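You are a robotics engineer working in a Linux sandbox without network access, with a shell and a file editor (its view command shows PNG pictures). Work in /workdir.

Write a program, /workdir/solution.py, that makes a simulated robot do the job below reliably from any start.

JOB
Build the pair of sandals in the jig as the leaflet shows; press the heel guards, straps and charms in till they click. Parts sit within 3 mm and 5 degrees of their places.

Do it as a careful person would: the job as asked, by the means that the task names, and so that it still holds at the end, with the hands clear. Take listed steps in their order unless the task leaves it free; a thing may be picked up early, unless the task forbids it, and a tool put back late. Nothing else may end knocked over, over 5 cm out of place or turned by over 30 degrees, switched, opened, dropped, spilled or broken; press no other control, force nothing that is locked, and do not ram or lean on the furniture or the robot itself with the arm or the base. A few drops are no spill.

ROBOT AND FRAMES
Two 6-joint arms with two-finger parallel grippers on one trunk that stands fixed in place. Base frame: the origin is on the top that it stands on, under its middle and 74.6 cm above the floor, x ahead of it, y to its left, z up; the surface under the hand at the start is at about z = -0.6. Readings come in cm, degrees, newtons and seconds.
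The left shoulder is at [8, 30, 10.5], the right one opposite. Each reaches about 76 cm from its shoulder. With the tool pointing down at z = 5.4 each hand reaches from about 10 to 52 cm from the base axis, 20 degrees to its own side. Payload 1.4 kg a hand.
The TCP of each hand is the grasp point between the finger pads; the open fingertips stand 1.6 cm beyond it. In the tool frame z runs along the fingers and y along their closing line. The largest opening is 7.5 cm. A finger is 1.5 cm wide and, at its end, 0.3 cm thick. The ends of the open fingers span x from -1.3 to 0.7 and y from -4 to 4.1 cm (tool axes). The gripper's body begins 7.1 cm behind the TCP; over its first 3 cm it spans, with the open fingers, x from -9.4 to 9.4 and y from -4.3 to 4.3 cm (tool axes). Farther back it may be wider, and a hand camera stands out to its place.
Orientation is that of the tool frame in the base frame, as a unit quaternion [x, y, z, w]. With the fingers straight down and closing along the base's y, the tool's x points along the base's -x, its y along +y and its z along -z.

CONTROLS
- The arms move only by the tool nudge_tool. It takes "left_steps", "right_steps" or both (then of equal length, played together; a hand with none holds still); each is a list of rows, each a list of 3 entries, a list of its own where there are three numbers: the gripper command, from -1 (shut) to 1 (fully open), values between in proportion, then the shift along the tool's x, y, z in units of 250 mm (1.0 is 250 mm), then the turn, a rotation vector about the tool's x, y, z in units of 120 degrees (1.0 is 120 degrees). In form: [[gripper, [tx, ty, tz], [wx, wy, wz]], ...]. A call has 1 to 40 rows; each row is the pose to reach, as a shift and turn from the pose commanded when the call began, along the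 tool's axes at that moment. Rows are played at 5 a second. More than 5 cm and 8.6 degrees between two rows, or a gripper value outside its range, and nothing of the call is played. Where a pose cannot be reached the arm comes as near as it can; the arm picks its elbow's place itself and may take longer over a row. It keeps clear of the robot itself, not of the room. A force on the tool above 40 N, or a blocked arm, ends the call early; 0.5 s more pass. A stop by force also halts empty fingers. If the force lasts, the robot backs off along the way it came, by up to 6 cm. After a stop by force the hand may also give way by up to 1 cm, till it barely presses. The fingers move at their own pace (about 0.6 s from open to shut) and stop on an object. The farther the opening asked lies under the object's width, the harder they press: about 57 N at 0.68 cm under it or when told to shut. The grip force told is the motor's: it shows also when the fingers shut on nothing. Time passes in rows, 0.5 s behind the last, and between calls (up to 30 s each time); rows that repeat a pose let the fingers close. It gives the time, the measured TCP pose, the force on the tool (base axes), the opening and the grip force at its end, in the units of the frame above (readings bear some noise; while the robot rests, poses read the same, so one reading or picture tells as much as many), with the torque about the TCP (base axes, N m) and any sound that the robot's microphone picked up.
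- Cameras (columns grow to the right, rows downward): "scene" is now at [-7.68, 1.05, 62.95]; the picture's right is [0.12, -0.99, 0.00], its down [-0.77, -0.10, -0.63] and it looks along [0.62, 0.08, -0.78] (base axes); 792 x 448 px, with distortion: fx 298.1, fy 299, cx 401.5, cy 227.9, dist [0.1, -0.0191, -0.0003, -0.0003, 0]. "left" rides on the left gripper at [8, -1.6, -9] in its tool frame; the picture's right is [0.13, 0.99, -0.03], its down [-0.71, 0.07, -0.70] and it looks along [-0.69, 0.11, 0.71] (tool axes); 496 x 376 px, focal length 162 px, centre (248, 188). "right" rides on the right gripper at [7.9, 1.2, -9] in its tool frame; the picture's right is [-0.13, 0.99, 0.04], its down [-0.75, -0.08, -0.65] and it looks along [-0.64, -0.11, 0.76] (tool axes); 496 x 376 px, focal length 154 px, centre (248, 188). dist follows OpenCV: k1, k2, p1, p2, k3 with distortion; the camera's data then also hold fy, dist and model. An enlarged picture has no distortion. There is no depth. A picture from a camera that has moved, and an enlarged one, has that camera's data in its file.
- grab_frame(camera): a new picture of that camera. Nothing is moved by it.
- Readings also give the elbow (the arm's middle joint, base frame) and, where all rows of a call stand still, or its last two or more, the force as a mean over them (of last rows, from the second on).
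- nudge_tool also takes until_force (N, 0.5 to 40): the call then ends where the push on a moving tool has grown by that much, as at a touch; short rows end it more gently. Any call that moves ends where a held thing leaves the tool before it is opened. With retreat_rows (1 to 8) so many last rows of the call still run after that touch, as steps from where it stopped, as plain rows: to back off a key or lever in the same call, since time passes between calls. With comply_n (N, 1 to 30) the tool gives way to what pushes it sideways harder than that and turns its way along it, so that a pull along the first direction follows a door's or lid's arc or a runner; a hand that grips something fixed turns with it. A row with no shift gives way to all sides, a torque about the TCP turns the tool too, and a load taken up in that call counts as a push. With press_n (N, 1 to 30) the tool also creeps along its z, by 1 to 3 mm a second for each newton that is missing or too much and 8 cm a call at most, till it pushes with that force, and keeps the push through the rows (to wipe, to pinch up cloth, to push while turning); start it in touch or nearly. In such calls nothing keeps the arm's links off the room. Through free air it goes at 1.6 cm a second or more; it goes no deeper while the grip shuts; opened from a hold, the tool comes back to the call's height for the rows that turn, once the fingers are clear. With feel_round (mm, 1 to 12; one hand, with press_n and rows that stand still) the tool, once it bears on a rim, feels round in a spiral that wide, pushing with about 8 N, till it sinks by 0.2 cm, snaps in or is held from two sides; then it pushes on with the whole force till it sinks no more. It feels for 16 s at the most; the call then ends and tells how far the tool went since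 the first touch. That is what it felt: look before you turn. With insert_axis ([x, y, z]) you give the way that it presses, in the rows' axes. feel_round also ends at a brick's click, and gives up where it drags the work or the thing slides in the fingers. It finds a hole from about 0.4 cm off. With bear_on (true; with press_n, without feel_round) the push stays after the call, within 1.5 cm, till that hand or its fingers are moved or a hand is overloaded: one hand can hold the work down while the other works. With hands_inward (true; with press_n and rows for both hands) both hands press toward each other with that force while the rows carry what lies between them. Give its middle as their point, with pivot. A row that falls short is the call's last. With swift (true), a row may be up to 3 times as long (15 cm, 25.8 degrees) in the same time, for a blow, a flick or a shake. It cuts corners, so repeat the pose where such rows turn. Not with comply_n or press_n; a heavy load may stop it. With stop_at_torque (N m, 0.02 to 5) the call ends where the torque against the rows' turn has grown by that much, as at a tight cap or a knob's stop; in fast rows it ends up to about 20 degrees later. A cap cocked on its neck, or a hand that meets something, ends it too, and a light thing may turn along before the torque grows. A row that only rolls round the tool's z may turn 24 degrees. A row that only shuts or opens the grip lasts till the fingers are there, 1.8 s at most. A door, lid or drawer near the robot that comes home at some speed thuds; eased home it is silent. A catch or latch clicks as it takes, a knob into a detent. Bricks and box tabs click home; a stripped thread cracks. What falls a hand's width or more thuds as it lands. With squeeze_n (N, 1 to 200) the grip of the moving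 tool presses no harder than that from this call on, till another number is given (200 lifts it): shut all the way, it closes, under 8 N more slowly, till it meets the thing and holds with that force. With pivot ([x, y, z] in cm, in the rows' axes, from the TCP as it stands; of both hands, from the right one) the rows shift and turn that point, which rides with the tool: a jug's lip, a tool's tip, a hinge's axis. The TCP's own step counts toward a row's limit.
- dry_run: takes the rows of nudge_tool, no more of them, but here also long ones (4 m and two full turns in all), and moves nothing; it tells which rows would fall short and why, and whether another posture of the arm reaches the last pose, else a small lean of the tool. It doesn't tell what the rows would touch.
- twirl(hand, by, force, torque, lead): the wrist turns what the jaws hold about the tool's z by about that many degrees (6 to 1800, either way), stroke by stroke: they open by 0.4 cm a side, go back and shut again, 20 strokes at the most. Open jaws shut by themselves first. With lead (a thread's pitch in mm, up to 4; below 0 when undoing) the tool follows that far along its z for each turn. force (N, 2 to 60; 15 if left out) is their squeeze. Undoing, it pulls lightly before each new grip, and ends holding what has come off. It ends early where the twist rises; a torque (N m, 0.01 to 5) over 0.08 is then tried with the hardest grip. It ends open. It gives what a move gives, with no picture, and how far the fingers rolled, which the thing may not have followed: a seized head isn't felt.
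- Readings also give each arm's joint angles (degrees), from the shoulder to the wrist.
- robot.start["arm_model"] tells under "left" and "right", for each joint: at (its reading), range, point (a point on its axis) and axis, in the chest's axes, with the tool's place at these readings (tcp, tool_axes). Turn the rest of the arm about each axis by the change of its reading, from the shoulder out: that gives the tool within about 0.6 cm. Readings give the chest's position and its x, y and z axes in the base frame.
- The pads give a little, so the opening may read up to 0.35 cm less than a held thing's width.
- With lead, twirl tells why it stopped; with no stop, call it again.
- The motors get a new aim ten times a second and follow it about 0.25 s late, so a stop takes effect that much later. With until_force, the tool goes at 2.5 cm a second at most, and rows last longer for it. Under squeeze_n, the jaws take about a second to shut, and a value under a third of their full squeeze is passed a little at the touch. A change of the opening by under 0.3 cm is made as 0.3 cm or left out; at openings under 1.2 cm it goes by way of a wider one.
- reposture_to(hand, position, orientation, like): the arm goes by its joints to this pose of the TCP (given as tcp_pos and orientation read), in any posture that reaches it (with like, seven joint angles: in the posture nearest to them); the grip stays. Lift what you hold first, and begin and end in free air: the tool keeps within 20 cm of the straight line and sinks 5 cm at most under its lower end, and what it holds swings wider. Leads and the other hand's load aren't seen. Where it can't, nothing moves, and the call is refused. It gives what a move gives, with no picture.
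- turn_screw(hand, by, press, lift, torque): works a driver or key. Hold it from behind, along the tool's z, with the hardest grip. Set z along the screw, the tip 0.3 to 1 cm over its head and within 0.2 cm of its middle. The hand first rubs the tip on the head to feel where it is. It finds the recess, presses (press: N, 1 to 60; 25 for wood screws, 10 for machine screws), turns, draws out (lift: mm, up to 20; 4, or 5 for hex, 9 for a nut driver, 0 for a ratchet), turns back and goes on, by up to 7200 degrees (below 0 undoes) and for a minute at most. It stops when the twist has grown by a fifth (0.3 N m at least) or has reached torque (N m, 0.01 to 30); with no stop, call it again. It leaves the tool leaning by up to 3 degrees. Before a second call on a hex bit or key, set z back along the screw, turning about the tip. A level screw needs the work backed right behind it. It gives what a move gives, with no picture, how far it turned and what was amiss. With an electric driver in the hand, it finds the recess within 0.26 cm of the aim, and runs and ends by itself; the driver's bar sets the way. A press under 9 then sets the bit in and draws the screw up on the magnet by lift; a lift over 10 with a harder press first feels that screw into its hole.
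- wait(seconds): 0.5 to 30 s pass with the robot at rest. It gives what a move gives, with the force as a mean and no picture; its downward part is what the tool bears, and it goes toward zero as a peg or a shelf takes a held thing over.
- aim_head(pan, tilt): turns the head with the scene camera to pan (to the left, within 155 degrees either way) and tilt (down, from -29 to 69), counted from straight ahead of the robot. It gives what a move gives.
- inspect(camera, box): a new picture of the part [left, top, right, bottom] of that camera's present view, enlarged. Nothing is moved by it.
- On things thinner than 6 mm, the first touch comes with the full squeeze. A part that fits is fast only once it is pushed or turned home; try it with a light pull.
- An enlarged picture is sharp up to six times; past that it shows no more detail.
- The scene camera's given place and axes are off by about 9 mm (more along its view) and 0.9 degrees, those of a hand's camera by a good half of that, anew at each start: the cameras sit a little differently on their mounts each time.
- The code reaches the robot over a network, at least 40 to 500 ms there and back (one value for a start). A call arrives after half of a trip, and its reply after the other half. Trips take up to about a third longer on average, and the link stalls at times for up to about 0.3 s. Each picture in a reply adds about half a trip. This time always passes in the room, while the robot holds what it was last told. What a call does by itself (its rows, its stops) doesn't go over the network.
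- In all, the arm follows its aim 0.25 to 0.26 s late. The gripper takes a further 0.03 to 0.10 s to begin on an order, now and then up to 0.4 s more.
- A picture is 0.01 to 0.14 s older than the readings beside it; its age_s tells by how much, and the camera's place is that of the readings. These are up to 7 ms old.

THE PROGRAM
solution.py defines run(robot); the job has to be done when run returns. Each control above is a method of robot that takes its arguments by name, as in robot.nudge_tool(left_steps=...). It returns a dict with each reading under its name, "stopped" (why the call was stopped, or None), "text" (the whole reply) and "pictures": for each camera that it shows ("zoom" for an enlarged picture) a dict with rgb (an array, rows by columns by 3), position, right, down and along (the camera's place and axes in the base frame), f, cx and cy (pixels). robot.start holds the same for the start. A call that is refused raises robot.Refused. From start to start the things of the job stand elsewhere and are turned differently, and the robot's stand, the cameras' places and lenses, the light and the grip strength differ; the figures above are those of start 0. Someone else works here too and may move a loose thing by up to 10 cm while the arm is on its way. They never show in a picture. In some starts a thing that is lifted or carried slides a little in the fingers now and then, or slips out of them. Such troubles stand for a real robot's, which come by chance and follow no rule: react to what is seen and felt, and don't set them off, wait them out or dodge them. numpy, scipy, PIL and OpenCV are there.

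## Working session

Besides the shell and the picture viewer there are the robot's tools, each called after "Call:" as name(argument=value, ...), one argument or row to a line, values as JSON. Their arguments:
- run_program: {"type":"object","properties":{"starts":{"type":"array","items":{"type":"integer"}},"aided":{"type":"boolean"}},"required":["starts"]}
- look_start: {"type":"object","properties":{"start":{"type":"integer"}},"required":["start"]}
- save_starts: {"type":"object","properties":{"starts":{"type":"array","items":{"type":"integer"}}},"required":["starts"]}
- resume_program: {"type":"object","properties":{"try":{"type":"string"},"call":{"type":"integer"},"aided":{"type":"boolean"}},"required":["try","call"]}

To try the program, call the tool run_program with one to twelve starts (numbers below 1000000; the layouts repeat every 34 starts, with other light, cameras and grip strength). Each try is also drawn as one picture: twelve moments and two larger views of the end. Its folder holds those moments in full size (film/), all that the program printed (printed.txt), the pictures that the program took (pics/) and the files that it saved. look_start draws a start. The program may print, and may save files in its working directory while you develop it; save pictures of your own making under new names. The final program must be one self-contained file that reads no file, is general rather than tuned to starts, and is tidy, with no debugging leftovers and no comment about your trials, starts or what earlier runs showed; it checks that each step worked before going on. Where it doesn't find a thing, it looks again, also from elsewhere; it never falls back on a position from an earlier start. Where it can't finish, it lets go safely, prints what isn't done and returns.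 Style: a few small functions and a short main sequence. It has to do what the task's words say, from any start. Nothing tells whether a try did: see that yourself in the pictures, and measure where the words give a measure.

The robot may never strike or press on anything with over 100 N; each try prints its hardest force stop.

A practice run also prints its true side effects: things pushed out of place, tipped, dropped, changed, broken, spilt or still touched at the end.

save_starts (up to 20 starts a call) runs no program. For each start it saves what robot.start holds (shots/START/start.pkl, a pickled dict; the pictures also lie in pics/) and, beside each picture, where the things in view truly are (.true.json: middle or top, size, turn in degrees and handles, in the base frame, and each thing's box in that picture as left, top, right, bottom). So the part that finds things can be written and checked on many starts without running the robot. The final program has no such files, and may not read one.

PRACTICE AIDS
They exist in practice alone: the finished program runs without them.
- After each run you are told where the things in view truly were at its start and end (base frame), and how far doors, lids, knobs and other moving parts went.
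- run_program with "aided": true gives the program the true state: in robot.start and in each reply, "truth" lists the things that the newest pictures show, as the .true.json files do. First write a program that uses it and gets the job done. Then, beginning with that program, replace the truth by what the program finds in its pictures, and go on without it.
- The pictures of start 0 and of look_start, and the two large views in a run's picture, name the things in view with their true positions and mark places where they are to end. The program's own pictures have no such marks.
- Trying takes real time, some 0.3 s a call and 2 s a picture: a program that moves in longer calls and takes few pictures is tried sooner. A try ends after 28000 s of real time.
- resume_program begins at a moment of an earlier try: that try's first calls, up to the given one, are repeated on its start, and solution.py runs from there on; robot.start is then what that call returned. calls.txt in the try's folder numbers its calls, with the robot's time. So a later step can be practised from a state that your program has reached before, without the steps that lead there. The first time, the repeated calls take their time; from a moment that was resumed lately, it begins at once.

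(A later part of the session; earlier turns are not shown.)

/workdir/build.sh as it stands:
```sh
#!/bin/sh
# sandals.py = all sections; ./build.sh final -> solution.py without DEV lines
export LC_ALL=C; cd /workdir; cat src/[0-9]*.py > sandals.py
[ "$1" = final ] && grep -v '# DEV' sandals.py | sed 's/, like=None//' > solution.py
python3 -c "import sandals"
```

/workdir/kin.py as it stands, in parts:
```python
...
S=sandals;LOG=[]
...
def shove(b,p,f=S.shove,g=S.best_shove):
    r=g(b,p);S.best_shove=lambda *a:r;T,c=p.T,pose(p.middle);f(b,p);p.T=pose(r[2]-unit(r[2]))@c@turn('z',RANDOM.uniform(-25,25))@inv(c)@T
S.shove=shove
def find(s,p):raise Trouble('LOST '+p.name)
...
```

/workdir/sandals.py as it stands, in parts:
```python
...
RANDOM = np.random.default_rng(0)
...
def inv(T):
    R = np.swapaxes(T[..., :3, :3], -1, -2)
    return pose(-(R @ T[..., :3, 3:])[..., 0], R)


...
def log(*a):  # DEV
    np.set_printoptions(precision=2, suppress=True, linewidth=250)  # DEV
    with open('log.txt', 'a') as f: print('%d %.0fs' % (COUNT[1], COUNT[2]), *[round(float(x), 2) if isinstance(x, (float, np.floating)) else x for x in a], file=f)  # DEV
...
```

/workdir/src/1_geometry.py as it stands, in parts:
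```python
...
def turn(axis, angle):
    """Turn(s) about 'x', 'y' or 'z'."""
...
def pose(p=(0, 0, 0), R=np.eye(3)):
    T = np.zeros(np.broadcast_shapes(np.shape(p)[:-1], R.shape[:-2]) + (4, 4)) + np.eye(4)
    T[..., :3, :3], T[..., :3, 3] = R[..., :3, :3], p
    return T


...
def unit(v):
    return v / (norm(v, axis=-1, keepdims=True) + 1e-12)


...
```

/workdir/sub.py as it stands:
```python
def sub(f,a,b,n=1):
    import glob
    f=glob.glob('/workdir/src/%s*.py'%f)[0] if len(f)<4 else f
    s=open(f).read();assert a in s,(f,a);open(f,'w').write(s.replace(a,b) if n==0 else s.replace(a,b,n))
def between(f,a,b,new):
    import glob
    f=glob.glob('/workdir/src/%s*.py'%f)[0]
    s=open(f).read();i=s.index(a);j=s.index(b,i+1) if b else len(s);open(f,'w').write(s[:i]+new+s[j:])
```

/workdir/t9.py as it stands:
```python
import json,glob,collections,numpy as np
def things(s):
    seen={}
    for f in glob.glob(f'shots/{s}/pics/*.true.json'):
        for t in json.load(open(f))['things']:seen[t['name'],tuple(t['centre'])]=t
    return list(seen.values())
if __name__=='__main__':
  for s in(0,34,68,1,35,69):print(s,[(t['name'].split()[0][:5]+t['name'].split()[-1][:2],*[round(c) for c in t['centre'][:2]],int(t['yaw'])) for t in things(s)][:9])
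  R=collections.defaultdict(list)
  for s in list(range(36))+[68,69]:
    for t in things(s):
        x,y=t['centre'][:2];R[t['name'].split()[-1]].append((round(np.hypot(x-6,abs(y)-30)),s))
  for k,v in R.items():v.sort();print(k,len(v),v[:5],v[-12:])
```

```bash
cd /workdir && cat src/9_skills.py
```

```text
# ------------------------------------------------------------------ looking

def refit(bench, arm, thing, spread, guesses=None, axes=np.eye(3), mesh=None):
    """Takes a picture and fits a thing whose pose is nearly known: the pose and the share of edges that match."""
    guesses, mesh = np.array(guesses or [thing.T]), mesh or thing.mesh
    middles, blockers = move(guesses, mesh.middle), bench.blockers(arm, thing)
    view = arm.view(middles.mean(0), mesh.size + 1.5 + np.ptp(middles[:, 2]))
    per_cm = view.focal[0] / norm(middles[0] - view.T[:3, 3])
    scales = np.geomspace(max(3, per_cm * spread[0] / 3), max(1, per_cm * .025), 4)[[0, 1, 2, 3, 3]]
    fits = [fit(mesh, guess, [view], spread, blockers, scales, axes) for guess in guesses]
    while len(fits) < 8 and max(share for _, share in fits) < .55:
        start = nudged(guesses[0], np.kron(np.eye(2), axes) @ RANDOM.normal(0, spread))
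        fits.append(fit(mesh, guesses[0], [view], spread, blockers, scales, axes, start))
    T, share = max(fits, key=lambda found: found[1])
    if len(guesses) == 1:  # a small thing's size tells little of its distance
        sight = unit(move(T, mesh.middle) - view.T[:3, 3])
        off, way = np.array([move(T, mesh.middle) - middles[0], sight]) @ axes / spread[:3]
        T = pose(-sight * (off @ way) / (way @ way + (mesh.size / .3) ** 2)) @ T
    log('  refit', thing.name, share, gap(guesses[0], T)); snap(view, thing, T, blockers, None if mesh is thing.mesh else (arm.grasp, min(1, (arm.width + .03) / arm.span)))  # DEV
    return T, share


def locate(bench, arm, host):
    """Where this hand's camera sees a thing that stands still."""
    T, share = refit(bench, arm, host, (.15, .15, .12, .6, .6, 1))
    return T if share > .45 else host.T


def nearest_seat(part):
    return part.look_alike(part.seats[0], part.T)


def misfit(part):
    """How far a part is from its seat: sideways, upward at its worst corner, and turned about the vertical."""
    seat, hull = nearest_seat(part), part.mesh.hull
    off = gap(seat @ pose(part.mesh.middle), part.T @ pose(part.mesh.middle))
    return norm(off[:2]), (move(part.T, hull) - move(seat, hull))[:, 2].max(), abs(off[5]) * (len(part.symmetry) < 20)


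def in_its_host(part):
    return part.host is not None and part.host.placed and misfit(part)[0] < 1.5 and misfit(part)[1] > -1


def find_in_seat(bench, arm, part):
    """Looks whether a part stands in its seat, at whatever depth."""
    seen = locate(bench, arm, part.host) @ inv(part.host.T)
    guesses = [lift(height) @ seen @ nearest_seat(part) for height in np.arange(0, part.entry + .4, .25)]
    T, share = refit(bench, arm, part, (.15, .15, .2, 5, 5, 6), guesses)
    if share > .5:
        part.T, part.seen_closely = inv(seen) @ T, True
    return share > .5


def recognise(bench, arm, part):
    """Searches a close picture for a part that may lie any way round near its supposed place."""
    if part.kind != 'charm' and in_its_host(part) and find_in_seat(bench, arm, part):
        return True
    reach = 2 if part.mesh.size < 9 else 1.2
    view, fingers = arm.view(part.middle, part.mesh.size + 2 * reach), move(arm.tool, finger_triangles(arm.width))
    if part.mesh.size > 9:
        centre = pose(part.mesh.middle)
        poses = pose(part.middle) @ turn('z', heading(part.T) + np.array([-4, -2, 0, 2, 4, 176, 178, 180, 182, 184])) @ inv(centre)
        spread = 1, 1, .3, 1, 1, 10
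    else:
        poses, spread = np.concatenate([part.T[None], part.poses_at(part.middle, 12)]), (1, 1, 1, 8, 8, 15)
    twins = [other for other in bench.loose() if other.kind == part.kind and part.outlines] or [part]
    (score, T), found = max(((best_pose(one, poses, view, reach, spread, 5, fingers), one) for one in twins),
                            key=lambda match: match[0][0])
    log(' recognise', part.name, '->', found.name, score, gap(part.T, T), 'tilt', tilt(T), 'low', move(T, part.mesh.hull)[:, 2].min()); snap(view, found, T)  # DEV
    if score > .6:
        part.T, found.T = found.T, found.look_alike(T, part.T)
        found.T, found.seen_closely = found.T if in_its_host(found) else bench.at_rest(found, found.T), True
    return score > .6 and found is part


def examine(bench, part):
    """Looks at a part, and at what lies close to it, with a hand's camera."""
    if part.T is None:
        bench.find(part)
    tried = []
    for _ in range(3):
        for _, sight, q, arm in bench.viewpoints(part.middle, part.mesh.size, tried)[:1]:
            tried.append(sight)
            with contextlib.suppress(Trouble):
                bench.go(arm, q, WIDEST)
                if recognise(bench, arm, part):
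                    return [recognise(bench, arm, other) for other in bench.neighbours(part, 3) if not other.seen_closely]
    part.lose()
    raise Trouble('the %s is not where it was seen' % part.name)


# ------------------------------------------------------------------ taking and placing

def check_hold(bench, arm):
    """Measures how the part sits in the hand."""
    part = arm.load
    part.T = arm.tool @ inv(arm.grasp)
    mesh = part.mesh if part.kind == 'charm' else part.mesh.squashed(arm.grasp, min(1, (arm.width + .03) / arm.span))
    for spread in (.15, .06, .15, 2, 4, 4), (.6, .1, .6, 4, 20, 10):
        T, share = refit(bench, arm, part, spread, None, arm.tool[:3, :3], mesh)
        if share > .5:
            part.T, arm.grasp = T, inv(T) @ arm.tool
            return
    raise Trouble('the %s does not sit in the hand as it should' % part.name)


def feel_beside(bench, arm, part, T):
    """Touches the surface beside a part, if the fingers get there from the pose: how much higher it is than thought."""
    room, level = bench.room(part), move(part.T, part.mesh.hull)[:, 2].min()
    points = move(T, np.vstack([finger_points(arm.width), BODY]))
    lowest = points[points[:, 2].argmin()]
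    flat = room.headroom(room.wide, points) > lowest[2] - level - .05 and Room.chart.lookup(room.fine, lowest) > level - .1
    return arm.touch_down(T, level) - level if flat and lowest[2] < level + 1.2 else np.inf


def close_in(bench, part, plan):
    """Brings the open fingers round the part, with a last look at it from just above. Returns the part's pose."""
    arm, above = plan.arm, lift(HANDLING[part.kind].rise)
    bench.go(arm, arm.joints(above @ part.T @ plan.grasp), plan.opening)
    arm.glide(above @ part.T @ plan.grasp, 4)
    T, share = refit(bench, arm, part, (.25, .25, .15, 2, 2, 5))
    if share > .45:
        arm.glide(lift(-.6) @ above @ T @ plan.grasp, 3)
        higher = feel_beside(bench, arm, part, T @ plan.grasp) if part.mesh.size < 5 else np.inf
        log('  felt', higher)  # DEV
        if abs(higher) < .55:
            T, share = refit(bench, arm, part, (.3, .3, .04, 2, 2, 5), [lift(part.middle[2] + higher - move(T, part.mesh.middle)[2]) @ T])
    if share < .45:
        part.seen_closely = False
        raise Trouble('the %s has moved' % part.name)
    arm.settle(T @ plan.grasp, .1 if part.kind == 'charm' else .13)
    return T


def take(bench, part, plan):
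    arm, handling = plan.arm, HANDLING[part.kind]
    part.T = T = close_in(bench, part, plan)
    tool = arm.tool
    if part.kind == 'guard' and (plan.place.is_seat or in_its_host(part)):
        arm.grip(plan.width + .25)
        arm.grip(plan.width - .14)  # any tighter, and it would be too narrow for its slot
    else:
        arm.grip(0, handling.squeeze)
    log(' gripped', part.name, 'width', arm.width, 'of', plan.width, 'force', arm.reply[arm.side + '_gripper_force'], gap(tool, arm.tool))  # DEV
    arm.load, arm.grasp, arm.span, part.seen_closely = part, inv(T) @ tool, plan.width, False
    arm.grasp = arm.grasp @ pose((0, (inv(arm.grasp) @ plan.grasp)[1, 3], 0))
    if not (.5 if part.kind == 'strap' else .8) * plan.width - .35 < arm.width < plan.width + .3:
        let_go(arm, plan.opening, handling.rise)
        raise Trouble('the fingers missed the %s' % part.name)
    arm.glide(lift(handling.rise) @ tool, 2)
    check_hold(bench, arm)


def let_go(arm, opening, rise):
    if arm.load:
        arm.load.T = arm.tool @ inv(arm.grasp)
    arm.load = None
    arm.grip(opening)
    arm.rise(rise)


def press(arm, T, point, force):
    """Presses down harder and harder, and eases off again. Tells whether anything clicked."""
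    reached = 0
    for level in np.linspace(0, force, int(force // 7) + 2)[1:]:
        if not arm.clicked:
            arm.push(T, point, np.r_[np.linspace(reached, level, 4)[1:], level, level])
            reached = level
            log('  push', level, arm.reply[arm.side + '_contact_force'], gap(T, arm.tool))  # DEV
    arm.push(T, point, np.r_[np.linspace(reached, 0, int(reached // 4) + 2)[1:], 0, 0])
    return arm.clicked


def enter(bench, arm, host, seat, entry):
    """Lowers the held part into the opening of its host, whose rim lies `entry` above the seat. Returns the seat's pose."""
    part, dip = arm.load, min(entry, .5)
    target = host.T @ seat
    for attempt in range(4):
        arm.glide(lift(entry + .5) @ target @ arm.grasp, 6)
        check_hold(bench, arm)
        target = locate(bench, arm, host) @ seat
        rim = lift(entry) @ target @ arm.grasp
        corners = move(inv(arm.grasp), part.mesh.hull[move(target, part.mesh.hull)[:, 2].argsort()[:40]])
        arm.settle(lift(.25) @ rim, .09, corners)
        arm.glide(lift(-dip) @ rim, 6, .2)
        for reach in (.12, .22, 0):
            depth = (move(rim, corners) - move(arm.tool, corners))[:, 2].mean()
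            log('  depth', depth, gap(rim, arm.tool))  # DEV
            if depth > min(.25, move(rim, finger_points(arm.width))[:, 2].min() - move(rim, corners)[:, 2].min() - .15):
                return target
            if reach:
                arm.stir(lift(-depth) @ rim, move(rim, corners).mean(0), reach, 32 * reach / part.mesh.size * (part.kind != 'charm'))
    raise Trouble('the %s does not go into the %s' % (part.name, host.name))


def put(bench, plan):
    """Carries the held part to its place, as squarely as the hand can hold it there, and lets go of it."""
    arm, part, (host, T, *_) = plan.arm, plan.arm.load, plan.place
    handling, leans = HANDLING[part.kind], np.arange(-12., 13, 2)
    held = Grasps(arm.grasp[None], None, np.array([arm.width + .4]), None)
    poses = leaning(T, arm.grasp[:3, 1], leans)
    costs = workable(arm, lift(.15) @ poses, held, abs(leans)[:, None], bench.room(), handling.rise - .5)[:, 0]
    lean = leans[np.minimum(costs, 99 + abs(leans)).argmin()] * (len(part.rests) > 1)
    log(' put', part.name, host and host.name, costs.min(), 'lean', lean, 'grasp off', gap(np.eye(4), inv(plan.grasp) @ arm.grasp))  # DEV
    entry = 0 if host is None else part.entry
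    T = lift(-handling.short * plan.place.is_seat) @ T
    target = leaning(T, arm.grasp[:3, 1], lean)
    bench.go(arm, arm.joints(lift(min(handling.rise, entry + 1.5)) @ target @ arm.grasp))
    if host is None:
        check_hold(bench, arm)
        arm.glide(lift(-.1 - move(target, part.mesh.hull)[:, 2].min()) @ target @ arm.grasp, 8, .4)
    else:
        target = enter(bench, arm, host, inv(host.T) @ target, entry)
        goal = lift(max(0, handling.short - .2)) @ target @ arm.grasp
        arm.glide(goal, 3, .3)
        if plan.place.is_seat and not handling.short:
            force = handling.force if tilt(goal) > 155 and part.kind == 'charm' else 6
            part.clicked = press(arm, goal, move(target, (*part.mesh.middle[:2], 0)), force)
    let_go(arm, max(plan.opening, arm.width + .6), handling.rise)
    part.T = T
    return arm


def press_on_top(bench, part, shift):
    """Presses a part home with the fingertips, which first work it sideways by the shift."""
    y, opening, ways = {'guard': (-1.45, 3.5, [0]), 'strap': (.6, 0, [0, 90]), 'charm': (0, 0, [60, 90, 120])}.get(part.kind, (0, 0, [0, 90]))
    top = move(part.T, (0, y, 0))
    top[2] = move(part.T, part.mesh.hull)[:, 2].max() - .5 * (part.kind == 'sole')
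    grasps = make_grasps([((0, 0, 0), way, opening, way / 90) for way in ways], np.arange(-15., 16, 5), [(.07, 0, 0)], (0,))
    costs = [workable(arm, lift(.6) @ pose([top]), grasps, grasps.cost[None] + (arm is not bench.active), bench.room(), 1)[0] for arm in bench.arms]
    if not np.isfinite(costs).any():
        raise Trouble('no hand gets at the %s' % part.name)
    which, k = np.unravel_index(np.argmin(costs), np.shape(costs))
    tips = move(grasps.pose[k], finger_points(opening))
    arm, T = bench.arms[which], pose(top - tips[tips[:, 2] < tips[:, 2].min() + .06].mean(0)) @ grasps.pose[k]
    bench.go(arm, arm.joints(lift(1.5) @ T), opening)
    if part.kind == 'charm':
        T = locate(bench, arm, part.host) @ inv(part.host.T) @ T
    arm.settle(lift(.4) @ T, .12)
    arm.glide(lift(-.1) @ T, 2, .2)
    T = pose((*shift[:2], -.1)) @ T
    if HANDLING[part.kind].force < 10:
        arm.stir(lift(-.2) @ T, top, .2, 2)
    part.clicked |= press(arm, T, top, HANDLING[part.kind].force)
    arm.rise(2)


# ------------------------------------------------------------------ the job

def carry(bench, part, plan):
    log(' direct' if plan.place.is_seat else ' aside', part.name, plan.arm.side, plan.cost, plan.place.host and plan.place.host.kind, plan.place.T[:2, 3], 'tilt', tilt(part.T), tilt(plan.place.T), 'tool', 180 - tilt(part.T @ plan.grasp), 180 - tilt(plan.place.T @ plan.grasp), 'lean', plan.place.lean, 'w', plan.width, plan.opening)  # DEV
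    take(bench, part, plan)
    arm = put(bench, plan)
    part.tries += plan.place.is_seat
    if plan.place.is_seat and find_in_seat(bench, arm, part):
        make_fast(bench, part)


def shove(bench, part):
    """Pushes a part a little way with the shut fingers, if that can be done."""
    for arm, T, step in best_shove(bench, part):
        log(' shove', part.name, arm.side, part.middle, step, 180 - tilt(T))  # DEV
        bench.go(arm, arm.joints(lift(HANDLING[part.kind].rise) @ T), 0)
        arm.settle(T, .2)
        arm.glide(pose(step) @ T, 2, .4)
        arm.glide(pose(.85 * step) @ T)
        arm.rise(HANDLING[part.kind].rise)
        part.T, part.seen_closely = pose(step - unit(step)) @ part.T if part.mesh.size < 9 else None, False
        return True


def lay_down(bench, part):
    """Carries a part to a free place on the table, if that can be done."""
    if not part.seen_closely:
        examine(bench, part)
    room = bench.room(part)
    for plan in moves(bench.arms, part, part.T, table_places(part, bench.arms, room), room)[:1]:
        carry(bench, part, plan)
        return True


def set_aside(bench, part):
    """Moves a part to where there is more room; if no hand gets at it, a neighbour goes first."""
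    near, further = bench.neighbours(part, 2), bench.neighbours(part, 9)
    ways = (lay_down, [part, *near]), (shove, [part]), (lay_down, further), (shove, further)
    if not any(way(bench, one) for way, parts in ways for one in parts):
        raise Trouble('no hand gets at the %s' % part.name)


def near_seat(part):
    """Whether a part lies so well in its seat that pressing will bring it home."""
    aside, high, turned = misfit(part)
    limit = part.entry + (-.1 if part.kind in ('guard', 'strap') else .4)
    return aside < .5 and -1 < high < limit and turned < (3.2 if part.kind == 'charm' else 12) and not (part.turned_over and tilt(part.T) > 90)


def turn_over(part):
    """A heel guard's ends look alike, but only one of them clicks: notes that it stands on the wrong one."""
    part.T, part.turned_over, part.tries = part.look_alike(part.T, part.T @ part.symmetry[int(tilt(part.T) < 90)]), True, 0


def make_fast(bench, part):
    """Presses on a part that lies in its seat, till it is home."""
    for pressed in range(3):
        aside, high, turned = misfit(part)
        log(' misfit', part.name, aside, high, turned, 'clicked', part.clicked)  # DEV
        if part.clicked or (HANDLING[part.kind].force < 10 and aside < .25 and high < .28 and turned < 4.5):
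            part.T, part.placed = nearest_seat(part), True
            return
        if not near_seat(part):
            break
        if pressed and part.kind == 'guard' and high < .5:
            return turn_over(part)
        press_on_top(bench, part, gap(part.T, nearest_seat(part)))
        examine(bench, part)
    raise Trouble('the %s is not in its seat' % part.name)


def advance(bench, part):
    """Takes the next step that brings the part to its seat."""
    examine(bench, part)
    if near_seat(part):
        return make_fast(bench, part)
    if part.kind == 'guard' and part.tries > 1:
        turn_over(part)
    for other in bench.in_the_way(part):
        return set_aside(bench, other)
    for count in 1, 2, 3:
        plan = first_move(bench, part, part.T, bench.room(part), count)
        if plan:
            return carry(bench, part, plan)
    set_aside(bench, part)


def persist(bench, step, part, done):
    """Repeats a step on a part till it is done, also after mishaps."""
    why = 'the %s does not go into its place' % part.name
    for _ in range(16):
        try:
            step(bench, part)
        except Trouble as trouble:
            log('TROUBLE', part.name, trouble)  # DEV
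            why = trouble
            bench.free_hands()
        if done():
            return
    raise Trouble(why)


def build(bench):
    for part in bench.parts:
        if part.T is None or part.kind == 'charm' and not part.seen_closely:  # these may lie unnoticed on other parts
            persist(bench, examine, part, lambda: part.seen_closely)
    for part in bench.parts:
        log('==', part.name)  # DEV
        persist(bench, advance, part, lambda: part.placed)


def run(robot):
    bench = None
    try:
        bench = Bench(robot)
        bench.prepare()
        build(bench)
    except Trouble as why:
        print('Stopped: %s. Not fitted: %s.' % (why, ', '.join(part.name for part in bench.parts if not part.placed) if bench else 'all parts'))
    for arm in bench.arms if bench else []:
        with contextlib.suppress(Trouble):
            park(arm, bench.room())
```

```bash
cd /workdir && cat src/7_bench.py devrun.py
```

```text
# ------------------------------------------------------------------ getting to know the work place

def pocket_white(view, jig=np.eye(4)):
    """The colour of the pockets' light grey floors."""
    spots = ring([(x * side, y) for side in (-1, 1) for x in (4, 5, 6) for y in range(-5, 6)], POCKET_FLOOR)
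    pixels = view.project(move(jig, spots))
    x, y = pixels[view.shows(pixels)].round().astype(int).T
    colours = view.rgb[y, x].astype(float)
    return np.median(colours[colours.min(1) >= np.median(colours.min(1))], 0)


def sight_jig(view):
    """Where the jig seems to be, for a camera whose pose may be a few centimetres and degrees off."""
    chart = Chart((-18, -18), (18, 18), .25)
    fits = match_outlines(view, chart, .7, [PLATE, *POCKETS], np.arange(-12, 13, 2))
    guess = peaks(chart, .7 - JIG_TOP, *fits, 1, 1)[0][1]
    best = guess, 0
    for shake in range(12):
        start = nudged(guess, RANDOM.normal(0, (.4, .4, .8, 3, 3, 1)) * (shake > 0))
        best = max(best, fit(JIG, guess, [view], (5, 5, 5, 9, 9, 9), scales=(6, 4, 3, 2, 1, 1), start=start), key=lambda f: f[1])
        if best[1] > .65:
            break
    return best


def calibrate(arm, room):
    """Shows the jig to the hand's camera from all round, and fits the arm's errors to that."""
    middle, visited, whites = np.array([0, 0, JIG_TOP]), [], []
    spots = [middle + (x, y, 0) for x, y in ((0, 0), (-4, -4), (4, -4), (4, 4), (-4, 4))]
    for _ in range(18):
        q, cost = (np.concatenate(column) for column in zip(*(viewpoints(arm, spot, 30, room) for spot in spots)))
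        novelty = np.min([norm((q - v) * (2, 1, 1, 1, 1, .5), axis=1) for v in visited], 0) if visited else 0
        visited.append(q[np.argmax(novelty - 8 * cost)])
        try:
            travel(arm, visited[-1], room)
        except Trouble:
            continue
        view = arm.view(middle, 26)
        T, score = fit(JIG, np.eye(4), [view], (1, 1, 1, 3, 3, 3), scales=(4, 3, 2, 1, 1))
        if score < .65:
            T, score = sight_jig(view)
        log('jig', arm.side, score, gap(np.eye(4), T))  # DEV
        if score > .55:
            arm.sightings.append((arm.read, arm.command - arm.read, inv(view.T) @ T))
            arm.calibrate()
            whites.append(pocket_white(view, T))
            arm.white = np.median(whites, 0)
        if len(arm.sightings) >= 10:
            log('calibrated', arm.side, arm.calibrate().std(0), arm.white)  # DEV
            return
    raise Trouble('the %s camera does not make out the jig' % arm.side)


def scene_tiles(robot, whole):
    """Enlarged pictures that together cover the table within the arms' reach."""
    pixels = whole.project(Chart((-12, -76), (76, 76), 2).points().reshape(-1, 3))
    pixels = pixels[whole.shows(pixels)]
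    width, height = whole.size // 4
    for top in np.arange(pixels[:, 1].min(), pixels[:, 1].max(), height - 8).clip(0, whole.size[1] - height):
        row = pixels[abs(pixels[:, 1] - top - height / 2) < height / 2, 0]
        for left in np.linspace(row.min(), row.max() - width, int(np.ceil((np.ptp(row) - 10) / (width - 10)))).clip(0):
            reply = robot.inspect(camera='scene', box=[int(left), int(top), int(left + width), int(top + height)])
            yield reply['pictures']['zoom']


def scene_view(robot):
    picture = robot.grab_frame(camera='scene')['pictures']['scene']
    return View(picture, camera_pose(picture))


def find_stand(robot):
    """The robot's pose in the jig's frame, roughly."""
    for pan in (0, 20, -20):
        robot.aim_head(pan=pan, tilt=60)
        T, score = find_jig(scene_view(robot))
        if score > .45:
            return inv(T)
    raise Trouble('the jig is not in sight')


def overview(robot, stand, earlier=None):
    """A sharp picture of the whole table. Its camera is placed by the jig, or as in an earlier one."""
    picture = stitch(list(scene_tiles(robot, scene_view(robot))))
    if earlier:
        return View(picture, *earlier)
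    view = View(picture, stand @ camera_pose(picture))
    T, score = fit(JIG, np.eye(4), [view.cropped((0, 0, 0), 34)], (1.5, 1.5, 1.5, 1, 1, 3), scales=(5, 3, 2, 1, 1))
    view.T = inv(T) @ view.T
    view.white = pocket_white(view)
    log('overview', score, gap(np.eye(4), T), view.white)  # DEV
    return view


def robot_silhouette(view, arms):
    """Mask of what the robot itself covers in the view."""
    ball, stand = box((-3.2,) * 3, (3.2,) * 3, 10), arms[0].stand
    pieces = [move(stand, np.vstack([ring(circle(5.5), 0), ring(circle(2.5, 8, (-8, 0)), 35)]))]
    for arm in arms:
        joints = np.vstack([move(arm.base, (0, 0, -7)), bones(arm, arm.q)[[0, 3, 4, 7, 8]]])
        pieces += [np.vstack([a + ball, b + ball]) for a, b in zip(joints, joints[1:])]
        pieces += [move(arm.tool, np.vstack([BODY_CORNERS, finger_points(WIDEST)])), move(arm.base, ring(BASE_PLATE, -10))]
    return np.any([silhouette(view, piece) for piece in pieces], 0)


def feel_height(arm, room):
    """Touches the jig with the shut fingers, to learn how far they stand from the camera."""
    spots = ring([(0, y) for y in range(-8, 9, 2)], JIG_TOP)
    spots = spots[Room.chart.lookup(room.wide, spots) <= JIG_TOP + .01]
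    grasps = make_grasps([((0, 0, 0), 0, 0, 0), ((0, 0, 0), 90, 0, 0)], np.arange(-15., 16, 5), [(.07, 0, 0)], (0,))
    costs = workable(arm, lift(.6) @ pose(spots), grasps, np.zeros((len(spots), len(grasps.pose))), room, 1)
    if np.isfinite(costs).any():
        i, k = np.unravel_index(costs.argmin(), costs.shape)
        T, arm.opening = pose(spots[i]) @ grasps.pose[k], 0
        travel(arm, arm.joints(lift(1.5) @ T), room)
        arm.touch_down(T, JIG_TOP)
        log('touch', arm.side, move(arm.tool, finger_points(0))[:, 2].min() - JIG_TOP, arm.terms[1, :3])  # DEV
        arm.touches.append((arm.read, arm.command - arm.read))
        arm.calibrate()
        arm.rise(2)


class Bench:
    """The two arms, and what is known of the things on the table."""

    def __init__(self, robot):
        self.robot, self.stand, self.active, self.scene_camera = robot, find_stand(robot), None, None
        self.rack, self.parts = make_parts()
        self.jig, self.ground = self.parts[0].host, bare_table(self.stand)
        self.arms = left, right = Arm(robot, 'left', self.stand), Arm(robot, 'right', self.stand)
        left.other, right.other = right, left
        self.clutter = (4.7 + 1.2 * (Room.chart.points()[..., 1] - 15).clip(0, 18)).astype('f')

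    def things(self):
        return [thing for thing in (self.jig, self.rack, *self.parts) if thing.T is not None]

    def loose(self):
        return [part for part in self.parts if part.T is not None and not part.placed and all(part is not arm.load for arm in self.arms)]

    def neighbours(self, part, reach):
        distances = {other: part.distance_to([*other.outline, other.middle]) for other in self.loose() if other is not part}
        return [other for other in sorted(distances, key=distances.get) if distances[other] < reach]

    def at_rest(self, part, T):
        """The pose, freed of small errors in tilt and height."""
        rests = np.concatenate(part.symmetry[:, :3, :3] @ np.transpose(part.rests), 1).T @ T[:3, :3].T
        if rests[:, 2].min() > -.995:
            return T
        middle = pose(move(T, part.mesh.middle))
        T = middle @ righted(rests[rests[:, 2].argmin()]) @ inv(middle) @ T
        points = move(T, part.mesh.points)
        drops = points[:, 2].min() - Room.chart.lookup(self.heights(part), points)
        drop = drops[abs(drops).argmin()]
        return lift(-drop * (drop < .62)) @ T

    def in_the_way(self, part):
        """Small loose parts that lie on this one, or on the jig."""
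        on_it = [other for other in self.neighbours(part, 0) if other.middle[2] > part.middle[2] + .3 and other.mesh.size < part.mesh.size]
        return on_it + [other for other in self.loose() if other is not part and self.jig.distance_to([other.middle]) < -.3]

    def heights(self, without=None):
        heights = np.maximum(self.ground, self.clutter)
        for thing in self.things()[1:]:
            if thing is not without and all(thing is not arm.load for arm in self.arms):
                stamp(heights, thing.mesh, thing.T)
        return heights

    def room(self, without=None):
        return Room(self.heights(without))

    def blockers(self, arm, thing):
        """Triangles of all that may hide the thing from the hand's camera."""
        near = [other for other in self.things()[1:] if other is not thing and thing.distance_to([*other.outline, other.middle]) < 3]
        return np.vstack([move(arm.tool, finger_triangles(arm.width)), *(move(lift(.06) @ other.T, other.mesh.tri) for other in near)])

    def viewpoints(self, point, size, tried=()):
        """Ways to look at a point, unlike those tried, the best first: cost, line of sight, posture and arm."""
        room, options = self.room(), []
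        for arm in self.arms:
            q, cost = viewpoints(arm, point, size, room)
            sight = unit((arm.place(q) @ arm.mount)[:, :3, 3] - point)
            cost += norm(point - arm.base[:3, 3]) / 12 + (arm is not self.active) + sum(5 * sight @ way for way in tried)
            options += zip(cost, sight, q, itertools.repeat(arm))
        return sorted(options, key=lambda option: option[0])

    def go(self, arm, q, opening=None):
        """Takes an arm, with what it holds, to a posture, once the other arm is out of its way."""
        room = self.room()
        park(arm.other, room, arm.other.home[0])
        self.active, arm.clicked, arm.opening = arm, False, arm.opening if opening is None else opening
        if arm.load:
            samples = arm.load.mesh.points[::len(arm.load.mesh.points) // 80]
            return travel(arm, q, room, move(inv(arm.grasp), samples))
        travel(arm, q, room)

    def survey(self, swing=0):
        """Looks over the table for all that has no known place."""
        for arm, sign in zip(self.arms, (1, -1)):
            park(arm, self.room(), sign * swing)
        view = overview(self.robot, self.stand, self.scene_camera)
        self.scene_camera = view.T, view.white
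        wanted = [thing for thing in (self.rack, *self.parts) if thing.T is None]
        clutter, unseen = find_parts(view, wanted, self.things(), self.ground, robot_silhouette(view, self.arms))
        heights, unseen = (PLAN.lookup(layer, Room.chart.points()) for layer in (clutter_heights(clutter), unseen))
        self.clutter = np.maximum(heights, self.clutter * (unseen & (self.clutter > 8)))
        snap_plan(self, view)  # DEV

    def look_over(self, point):
        """Looks round a point on the table with a hand's camera, for all that has no known place."""
        for _, _, q, arm in self.viewpoints(point, 30)[:1]:
            self.go(arm, q, WIDEST)
            view = arm.view(point, 26)
            hand = silhouette(view, move(arm.tool, finger_rings(WIDEST, -1)).reshape(-1, 3)) | silhouette(view, move(arm.tool, finger_rings(WIDEST, 1)).reshape(-1, 3))
            find_parts(view, [part for part in self.parts if part.T is None], self.things(), self.ground, hand, .55)
            log(' look_over', point, [p.name for p in self.parts if p.T is None]); snap(view, self.jig, self.jig.T)  # DEV

    def find(self, part):
        """Looks for a part where it was last, where the scene camera sees badly, and then everywhere."""
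        first = [*part.wrong_places[-1:], np.zeros(3), *move(self.stand, [(18, 36, 0), (18, -36, 0)])]
        rest = move(self.stand, [(x, y, 0) for x in (18, 36, 54) for y in range(-54, 55, 18)])
        searches = [(self.look_over, first), (self.survey, (0, 45, -35)), (self.look_over, rest)]
        for search, where in ((search, where) for search, wheres in searches for where in wheres):
            with contextlib.suppress(Trouble):
                search(where)
            if part.T is not None:
                return
        part.wrong_places = []
        raise Trouble('the %s is not in sight' % part.name)

    def prepare(self):
        self.survey()
        for arm in self.arms:
            room = self.room()
            park(arm.other, room)
            calibrate(arm, room)
            feel_height(arm, room)
            self.active, arm.stand = arm, arm.base @ inv(arm.mounting)
        self.stand = (self.arms[0].stand + self.arms[1].stand) / 2
        self.ground = bare_table(self.stand)

    def free_hands(self):
        """Lays down whatever a hand still holds, or notes that it is lost."""
        for arm in self.arms:
            part = arm.load
            if part and arm.width < .1 and part.kind != 'guard':
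                part.T, arm.load = arm.tool @ inv(arm.grasp), None
                part.lose()
            elif part:
                part.T = arm.tool @ inv(arm.grasp)
                room = self.room()
                drop = room.headroom(room.fine, np.vstack([move(part.T, part.mesh.points), move(arm.tool, np.vstack([BODY, finger_points(arm.width)]))]))
                arm.glide(lift(-max(drop, 0)) @ arm.tool, 3)
                let_go(arm, arm.width + .8, 2.5)
"""dev wrapper: counts calls, pickles checkpoints; RESUME=(folder,call) continues from one"""
import re,pickle,sys,traceback,time
import sandals
from sandals import *
class Counted:
    def __init__(s,robot):s.r=robot;s.start=robot.start;s.Refused=robot.Refused
    def __getattr__(s,n):
        f=getattr(s.r,n)
        def g(**k):
            COUNT[1]+=1
            r=f(**k);COUNT[2]=r.get('time_s',COUNT[2])
            if n in('nudge_tool','wait'):
                odd=[l for l in r['text'].split('\n') if not re.match(r'(left|right)(_tcp|_orien|_contact|_torque|_grip|_joint|_elbow|_mean| joints allow)|chest|head pan|time_s',l)]
                if odd:log('   TEXT',' | '.join(odd)[:200])
            return r
        return g
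def save(bench):
    R=bench.robot;bench.robot=None;keepers=[(a.robot,a.reply) for a in bench.arms]
    for a in bench.arms:a.robot=None;a.reply={k:v for k,v in a.reply.items() if k!='pictures'}
    M=[(p,p.mesh) for p in [bench.rack]+bench.parts]
    for p,m in M:p.mesh=None
    import gzip
    with gzip.open('ck%04d.pkl'%COUNT[1],'wb',1) as f:pickle.dump(bench,f)
    for p,m in M:p.mesh=m
    bench.robot=R
    for a in bench.arms:a.robot=R
def loadck(folder,call):
    import gzip;f='/workdir/runs/%s/ck%04d.pkl'%(folder,call)
    try:bench=pickle.load(gzip.open(f))
    except gzip.BadGzipFile:bench=pickle.load(open(f,'rb'))
    rack,parts=make_parts()
    for p,n in zip([bench.rack]+bench.parts,[rack]+parts):
        p.mesh,p.seat,p.entry,p.rests=n.mesh,n.seat,n.entry,n.rests
        for k,v in n.__dict__.items():p.__dict__.setdefault(k,v)
    return bench
def go(robot,resume=None,last=18,then=None):
    sandals.print=lambda *a,**k:print(*a,**k) if k else None
    robot=Counted(robot);t0=time.time()
    if resume:
        bench=loadck(*resume);bench.robot=robot;COUNT[1]=resume[1]
        if not hasattr(bench,'scene_camera'):
            import glob;v=pickle.load(open(sorted(glob.glob('/workdir/runs/02*_start7/plan00*.pkl'))[-1],'rb'))['view'];bench.scene_camera=v.T,v.white
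        for a in bench.arms:a.robot=robot;a.__dict__.setdefault('barred',[]);a.clicked=False
        for p in bench.things()[1:]:p.T=nearest_seat(p) if p.placed else p.T
    else:
        bench=Bench(robot);bench.prepare()
    for n in 'advance','make_fast':
        def w(b,p,f=getattr(sandals,n)):save(b);return f(b,p)
        setattr(sandals,n,w)
    try:
        for part in bench.parts*(not resume):
            if part.T is None or (part.kind=='charm' or not last) and not part.seen_closely:
                try:persist(bench,examine,part,lambda:part.seen_closely)
                except Trouble as e:log('GAVE UP',e)
        if not resume:
            pickle.dump((bench.stand,{p.name:p.T for p in [bench.rack]+bench.parts},bench.clutter.astype('f2')),open('layout.pkl','wb'))
        for part in (bench.parts[:last] if isinstance(last,int) else [bench.parts[i] for i in last]):
            if part.placed or not part.host.placed:continue
            log('==',part.name,'real %.0f cpu %.0f'%(time.time()-t0,time.process_time()))
            try:persist(bench,sandals.advance,part,lambda:part.placed)
            except Trouble as e:log('GAVE UP',e)
        log('ALL DONE')
        if then:then(bench)
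    except Trouble as e:log('GAVE UP',e);print('gave up',e)
    except Exception:log('CRASH',traceback.format_exc());print('crash')
    save(bench)
    for a in bench.arms:park(a,bench.room())
    overview(robot,bench.stand) if 0 else None
```

```bash
cd /workdir && cat src/4_arm.py
```

```text
# ------------------------------------------------------------------ the arms

LINKS = [('z', (0, 0, 0)), ('y', (2, 0, 0)), ('y', (0, 0, 26.4)), ('y', (-6, 0, 24.5)), ('x', (0, 0, 7.4)), ('z', (0, 0, 0))]
TOOL = pose((4.4, 0, 16.63))
LIMITS = np.array([(-145, 145), (-88, 118), (2, 175), (-88, 88), (-88, 88), (-118, 118)])
FRICTION = np.array([.25, .7, -.55, .55, .55, .4])  # how far each joint trails its command, signed for dithering
STIFFNESS = np.array([2.44, 2.44, 2.44, .305, .305, .305])  # N cm per square degree
WIDEST, TIP = 7.5, 1.6
# A finger's cross-sections: z, back and front x, inner and outer y
FINGER = np.array([(TIP, -.5, .65, .005, .2), (-1.1, -3, .65, .08, .68), (-3, -5, .65, .2, 1.5), (-5.2, -8.5, .65, .28, 2.55)])


def chain(q):
    """Frames of the six joints and of the tool, in the arm's own frame."""
    frames = [np.eye(4)]
    for j, (axis, offset) in enumerate(LINKS):
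        frames.append(frames[-1] @ pose(offset) @ turn(axis, q[..., j]))
    return np.stack(frames[1:] + [frames[-1] @ TOOL], -3)


def forward(q):
    return chain(q)[..., -1, :, :]


def inverse(T):
    """Joint angles for tool poses in the arm's own frame; NaN where out of reach."""
    wrist = (T @ inv(TOOL))[..., :3, 3]
    q1 = np.arctan2(wrist[..., 1], wrist[..., 0])
    R = turn('z', -np.degrees(q1)) @ T
    pitch = (np.arctan2(R[..., 0, 2], R[..., 2, 2]) + np.pi / 4) % (2 * np.pi) - np.pi / 4
    x, z = norm(wrist[..., :2], axis=-1) - 2 - 7.4 * np.sin(pitch), wrist[..., 2] - 7.4 * np.cos(pitch)
    upper, fore = 26.4, np.hypot(6, 24.5)
    cos = (x * x + z * z - upper ** 2 - fore ** 2) / (2 * upper * fore)
    bend = np.arccos(np.where(abs(cos) < .97, cos, np.nan))
    q2 = np.arctan2(x, z) - np.arctan2(fore * np.sin(bend), upper + fore * np.cos(bend))
    q3 = bend + np.arctan2(6, 24.5)
    q5, q6 = -np.arcsin(np.clip(R[..., 1, 2], -1, 1)), np.arctan2(R[..., 1, 0], R[..., 1, 1])
    return np.degrees(np.stack([q1, q2, q3, pitch - q2 - q3, q5, q6], -1))


def leeway(q):
    """Degrees to the nearest joint limit."""
    return np.nan_to_num(np.minimum(q - LIMITS[:, 0], LIMITS[:, 1] - q).min(-1), nan=-99)


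def jacobian(q):
    """How the tool shifts and turns with each joint."""
    places = forward(q + np.r_[np.zeros((1, 6)), .01 * np.eye(6)])
    return gap(places[0], places[1:]).T / .01


def gravity_loads(q):
    """Rough moments of the arm's weight about its joints."""
    frames = chain(q)
    places, axes = frames[..., :6, :3, 3], np.stack([frames[..., j, :3, 'xyz'.index(a)] for j, (a, _) in enumerate(LINKS)], -2)
    masses = np.array([0, .6, 1.1, .75, .65, .8])
    centres = np.concatenate([places[..., :5, :], move(frames[..., 5, :, :], [(0, 0, 8.8)])], -2)
    levers = np.einsum('jk,...kx->...jx', np.triu(np.ones((6, 6))) * masses, centres) - masses[::-1].cumsum()[::-1, None] * places
    return (np.cross(levers, (0, 0, -.1)) * axes).sum(-1)


def finger_rings(width, side):
    return [np.array([(x, side * (y + width / 2), z) for x, y in ((back, inner), (front, inner), (front, outer), (back, outer))])
            for z, back, front, inner, outer in FINGER]


def finger_triangles(width):
    return np.vstack([loft(*finger_rings(width, side)) for side in (-1, 1)])


def finger_points(width):
    """Points on both fingers, for one opening or many."""
    points = []
    for z in TIP - np.array([0, .25, .5, .8, 1.2, 1.8, 2.7, 3.6, 4.6, 5.7, 6.8]):
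        back, front, inner, outer = (np.interp(-z, -FINGER[:, 0], column) for column in FINGER.T[1:])
        points += itertools.product(np.linspace(back, front, 5), (-outer, -inner, inner, outer), [z])
    return points + np.sign(points) * (0, .5, 0) * np.asarray(width)[..., None, None]


class Arm:
    """One arm: what its motors read (`read`), where its joints truly are (`q`), and its moves."""

    # Calibration terms: base pose, camera mount, joint offsets, and the joints' sag and play under load
    USUAL = np.array([[0] * 6, [0] * 6, [0] * 6, [.02, .04, .02, .2, .22, .2], [.14, .33, .15, .1, .11, .14]])
    SPREAD = np.array([[1.5, 1.5, 1.5, 1, 1.5, 2], [.45, .45, .8, .5, .5, .5], [1e-3, 1, 1.5, 2, 2, 2],
                       [.01, .02, .06, .15, .15, .1], [.05, .12, .05, .08, .05, .05]])

    def __init__(self, robot, side, stand):
        self.robot, self.side, self.stand, self.other = robot, side, stand, None
        self.mounting = pose((6, 30 if side == 'left' else -30, 10.5))
        self.picture = robot.start['pictures'][side]
        self.given_base, self.given_mount = stand @ self.mounting, inv(self.tool_reading(robot.start)) @ inv(self.mounting) @ camera_pose(self.picture)
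        self.sightings, self.touches, self.bias, self.opening, self.white = [], [], np.zeros(6), WIDEST, np.full(3, 150.)
        self.load, self.grasp, self.span, self.clicked, self.barred = None, None, None, False, []
        self.use(self.USUAL)
        self.take_readings(robot.start)
        self.synchronise()
        self.home = self.q

    def use(self, terms):
        self.terms, self.base = terms, nudged(self.given_base, terms[0])
        self.mount = self.given_mount @ nudged(np.eye(4), terms[1])

    def errors(self, read, drive=0.):
        loads = gravity_loads(read) - np.degrees(STIFFNESS) / 100 * drive
        return self.terms[2] + self.terms[3] * loads + self.terms[4] * np.tanh(loads / (.27, .2, .35, .08, .14, .18))

    def tool_reading(self, reply):
        R = Rotation.from_quat(reply[self.side + '_orientation']).as_matrix()
        return inv(self.mounting) @ pose(reply[self.side + '_tcp_pos'], R)

    def take_readings(self, reply):
        """Blends the joint readings with the tool's finer position reading."""
        a, sign = reply[self.side + '_joint angles'], -1 if self.side == 'left' else 1
        read = np.array([sign * a[0], a[1], a[3], a[4], sign * (a[5] - 90), sign * a[6]])
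        slopes, miss = jacobian(read), gap(forward(read), self.tool_reading(reply))
        trust = slopes.T / np.array([.015, .015, .015, .08, .08, .08]) ** 2
        self.read = read + np.linalg.solve(np.eye(6) / .04 ** 2 + trust @ slopes, trust @ miss)
        self.reply, self.width = reply, reply[self.side + '_grip_width']

    def synchronise(self):
        """Commands the present pose outright, so that the next rows start from a known command."""
        self.command = self.read
        for back in (0, .5, 2):
            target = self.read.clip(LIMITS[:, 0] + back, LIMITS[:, 1] - back) - (0, 0, back, 0, 0, 0)
            T = self.mounting @ forward(target)
            try:
                self.take_readings(self.robot.reposture_to(
                    hand=self.side, position=T[:3, 3].tolist(), like=self.reply[self.side + '_joint angles'],
                    orientation=Rotation.from_matrix(T[:3, :3]).as_quat().tolist()))
            except self.robot.Refused:
                continue
            self.command = target
            return

    @property
    def q(self):
        return self.read + self.errors(self.read, self.command - self.read)

    @property
    def tool(self):
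        return self.place(self.q)

    def place(self, q):
        return self.base @ forward(q)

    def joints(self, T):
        return inverse(inv(self.base) @ T)

    def leeway(self, q):
        return leeway(q - self.terms[2])

    def calibrate(self):
        """Fits the arm's errors to all sightings and touches of the jig."""
        read, drive, seen = (np.array(column) for column in zip(*self.sightings))

        def misses(x):
            self.use(x.reshape(5, 6) * self.SPREAD + self.USUAL)
            placed = self.place(read + self.errors(read, drive)) @ self.mount @ seen
            felt = [move(self.place(at + self.errors(at, push)), finger_points(0))[:, 2].min() - JIG_TOP for at, push in self.touches]
            return np.r_[(gap(np.eye(4), placed) / [.05, .05, .05, .12, .12, .12]).ravel(), np.array(felt) / .015, x]
        best = least_squares(misses, ((self.terms - self.USUAL) / self.SPREAD).ravel(), loss='soft_l1', f_scale=2.5, max_nfev=20)
        misses(best.x)
        return best.fun[:6 * len(read)].reshape(-1, 6)  # DEV

    def rows(self, commands):
        steps = inv(forward(self.command)) @ forward(commands)
        return {self.side + '_steps': [[self.opening / 3.75 - 1, (s[:3, 3] / 25).tolist(), (w / 120).tolist()] for s, w in zip(steps, angles(steps))]}

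    def play(self, commands, **options):
        for first in range(0, len(commands), 24):
            part = np.array(commands[first:first + 24])
            self.take_readings(self.robot.nudge_tool(**self.rows(part), **options))
            self.command = part[-1]
            self.clicked |= any(sound in self.reply['text'] for sound in ('snap', 'click'))
            if self.reply['stopped'] or 'short' in self.reply['text']:
                why = self.reply['stopped'] or 'the arm fell short'
                log('STOP', self.reply['stopped'], self.reply['text'][:0], self.read, part[-1])  # DEV
                if not self.reply['stopped']:
                    self.barred.append(self.command + self.errors(self.command))
                self.synchronise()
                if 'squeeze_n' not in options:
                    raise Trouble(why)

    def commands(self, path):
        return path - self.errors(path - self.terms[2]) + self.bias

    def shake(self, path, strengths, extra=0., **options):
        """Follows the tool poses while all joints shake, by so many times their friction, and then stands still."""
        q = self.joints(path)
        if self.leeway(q).min() < 0:
            raise Trouble('the %s arm cannot reach there' % self.side)
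        commands = self.commands(q) + extra
        shakes = np.outer(strengths * (-1) ** np.arange(len(path)), FRICTION)
        self.play(np.vstack([commands + shakes, commands[-1:]]), **options)

    def glide(self, goal, settle=0, stride=.8):
        """Moves the tool straight to the goal; a fading shake of `settle` rows more takes out the joints' friction."""
        start = self.tool
        step = gap(start, goal)
        count = int(max(norm(step[:3]), norm(step[3:]) / 3) / stride) + 2
        shares = np.r_[np.linspace(0, 1, count + 1)[1:], np.ones(settle)]
        self.shake(np.array([nudged(start, share * step) for share in shares]), np.r_[np.full(count, 2.5), np.linspace(2.8, 1, settle)])

    def settle(self, goal, tolerance, points=((0, 0, TIP),)):
        """Glides to the goal till these points of the tool lie within the tolerance of their places."""
        for _ in range(4):
            self.glide(goal, 10)
            self.bias += .25 * (self.joints(goal) - self.q).clip(-.4, .4)
            miss = norm((move(self.tool, points) - move(goal, points)) * (1, 1, .6), axis=1).max()
            log('  settle', miss, gap(goal, self.tool))  # DEV
            if miss < tolerance:
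                break
        return miss

    def rise(self, height):
        """Goes straight up, as far as the arm can."""
        goals = pose(np.outer(np.linspace(height, .2, 8), (0, 0, 1))) @ self.tool
        self.glide(goals[np.argmax(self.leeway(self.joints(goals)) > 1)], 1, .5)

    def give(self, T, point):
        """How far the joints give for each newton with which a point that rides with the tool presses down."""
        force, lever = -self.base[2, :3], self.base[:3, :3].T @ (point - T[:3, 3])
        return jacobian(self.joints(T)).T @ np.r_[force, np.radians(np.cross(lever, force))] / STIFFNESS

    def stir(self, T, point, reach, twist):
        """Presses lightly with the point while the tool circles round the pose and turns to and fro."""
        phase = np.linspace(0, 1, 22)
        size, way = abs(np.sin(np.pi * phase)) ** .5, np.exp(4j * np.pi * phase)
        steps = np.c_[reach * way.real, reach * way.imag, np.zeros((22, 3)), twist * np.sin(6 * np.pi * phase)] * size[:, None]
        self.shake(np.array([nudged(T, step) for step in steps]), np.full(22, 2.8), 3 * self.give(T, point))

    def push(self, T, point, forces):
        """Presses straight down with the point, with these forces one after the other."""
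        self.shake(np.array([T] * len(forces)), np.full(len(forces), 2.), np.outer(forces, self.give(T, point)))

    def touch_down(self, T, level):
        """Lowers the fingers from the pose till they touch a surface near this level. Returns the surface's height."""
        T = lift(level - .2 - move(T, finger_points(self.width))[:, 2].min()) @ T
        self.glide(T, 2, .4)
        self.push(T, move(T, (0, 0, TIP)), np.array([1, 2, 3, 3, 3, 3]))
        return move(self.tool, finger_points(self.width))[:, 2].min()

    def grip(self, opening, squeeze=200):
        self.opening = np.clip(opening, 0, WIDEST)
        self.play([self.command] * 3, squeeze_n=squeeze)

    def view(self, point, size):
        """An enlarged picture of the ball of this size around the point."""
        camera = self.tool @ self.mount
        reply = self.robot.inspect(camera=self.side, box=zoom_box(View(self.picture, camera), point, size, 31))
        LAST[:] = reply, self  # DEV
        return View(reply['pictures']['zoom'], camera, self.white)
```

```bash
cd /workdir && python3 - <<'E'
from sub import *
sub('9_','''    part.T, part.turned_over, part.tries =''','''    log(' turn_over')  # DEV
    part.T, part.turned_over, part.tries =''')
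s=open('kin.py').read()
s=s.replace("""r=g(b,p);S.best_shove=lambda *a:r;T,c=p.T,pose(p.middle);f(b,p);p.T=pose(r[2]-unit(r[2]))@c@turn('z',RANDOM.uniform(-25,25))@inv(c)@T""","""r=g(b,p);S.best_shove=lambda *a:r;T,c=p.T,pose(p.middle)
    if f(b,p):p.T=pose(r[0][2]-unit(r[0][2]))@c@turn('z',RANDOM.uniform(-25,25))@inv(c)@T;return True""")
open('kin.py','w').write(s)
E
./build.sh; ./S 18; du -sh runs; df -h /workdir | tail -1
```

```text
1.2G	runs
/dev/vda        252G  3.3G   78G   4% /
```

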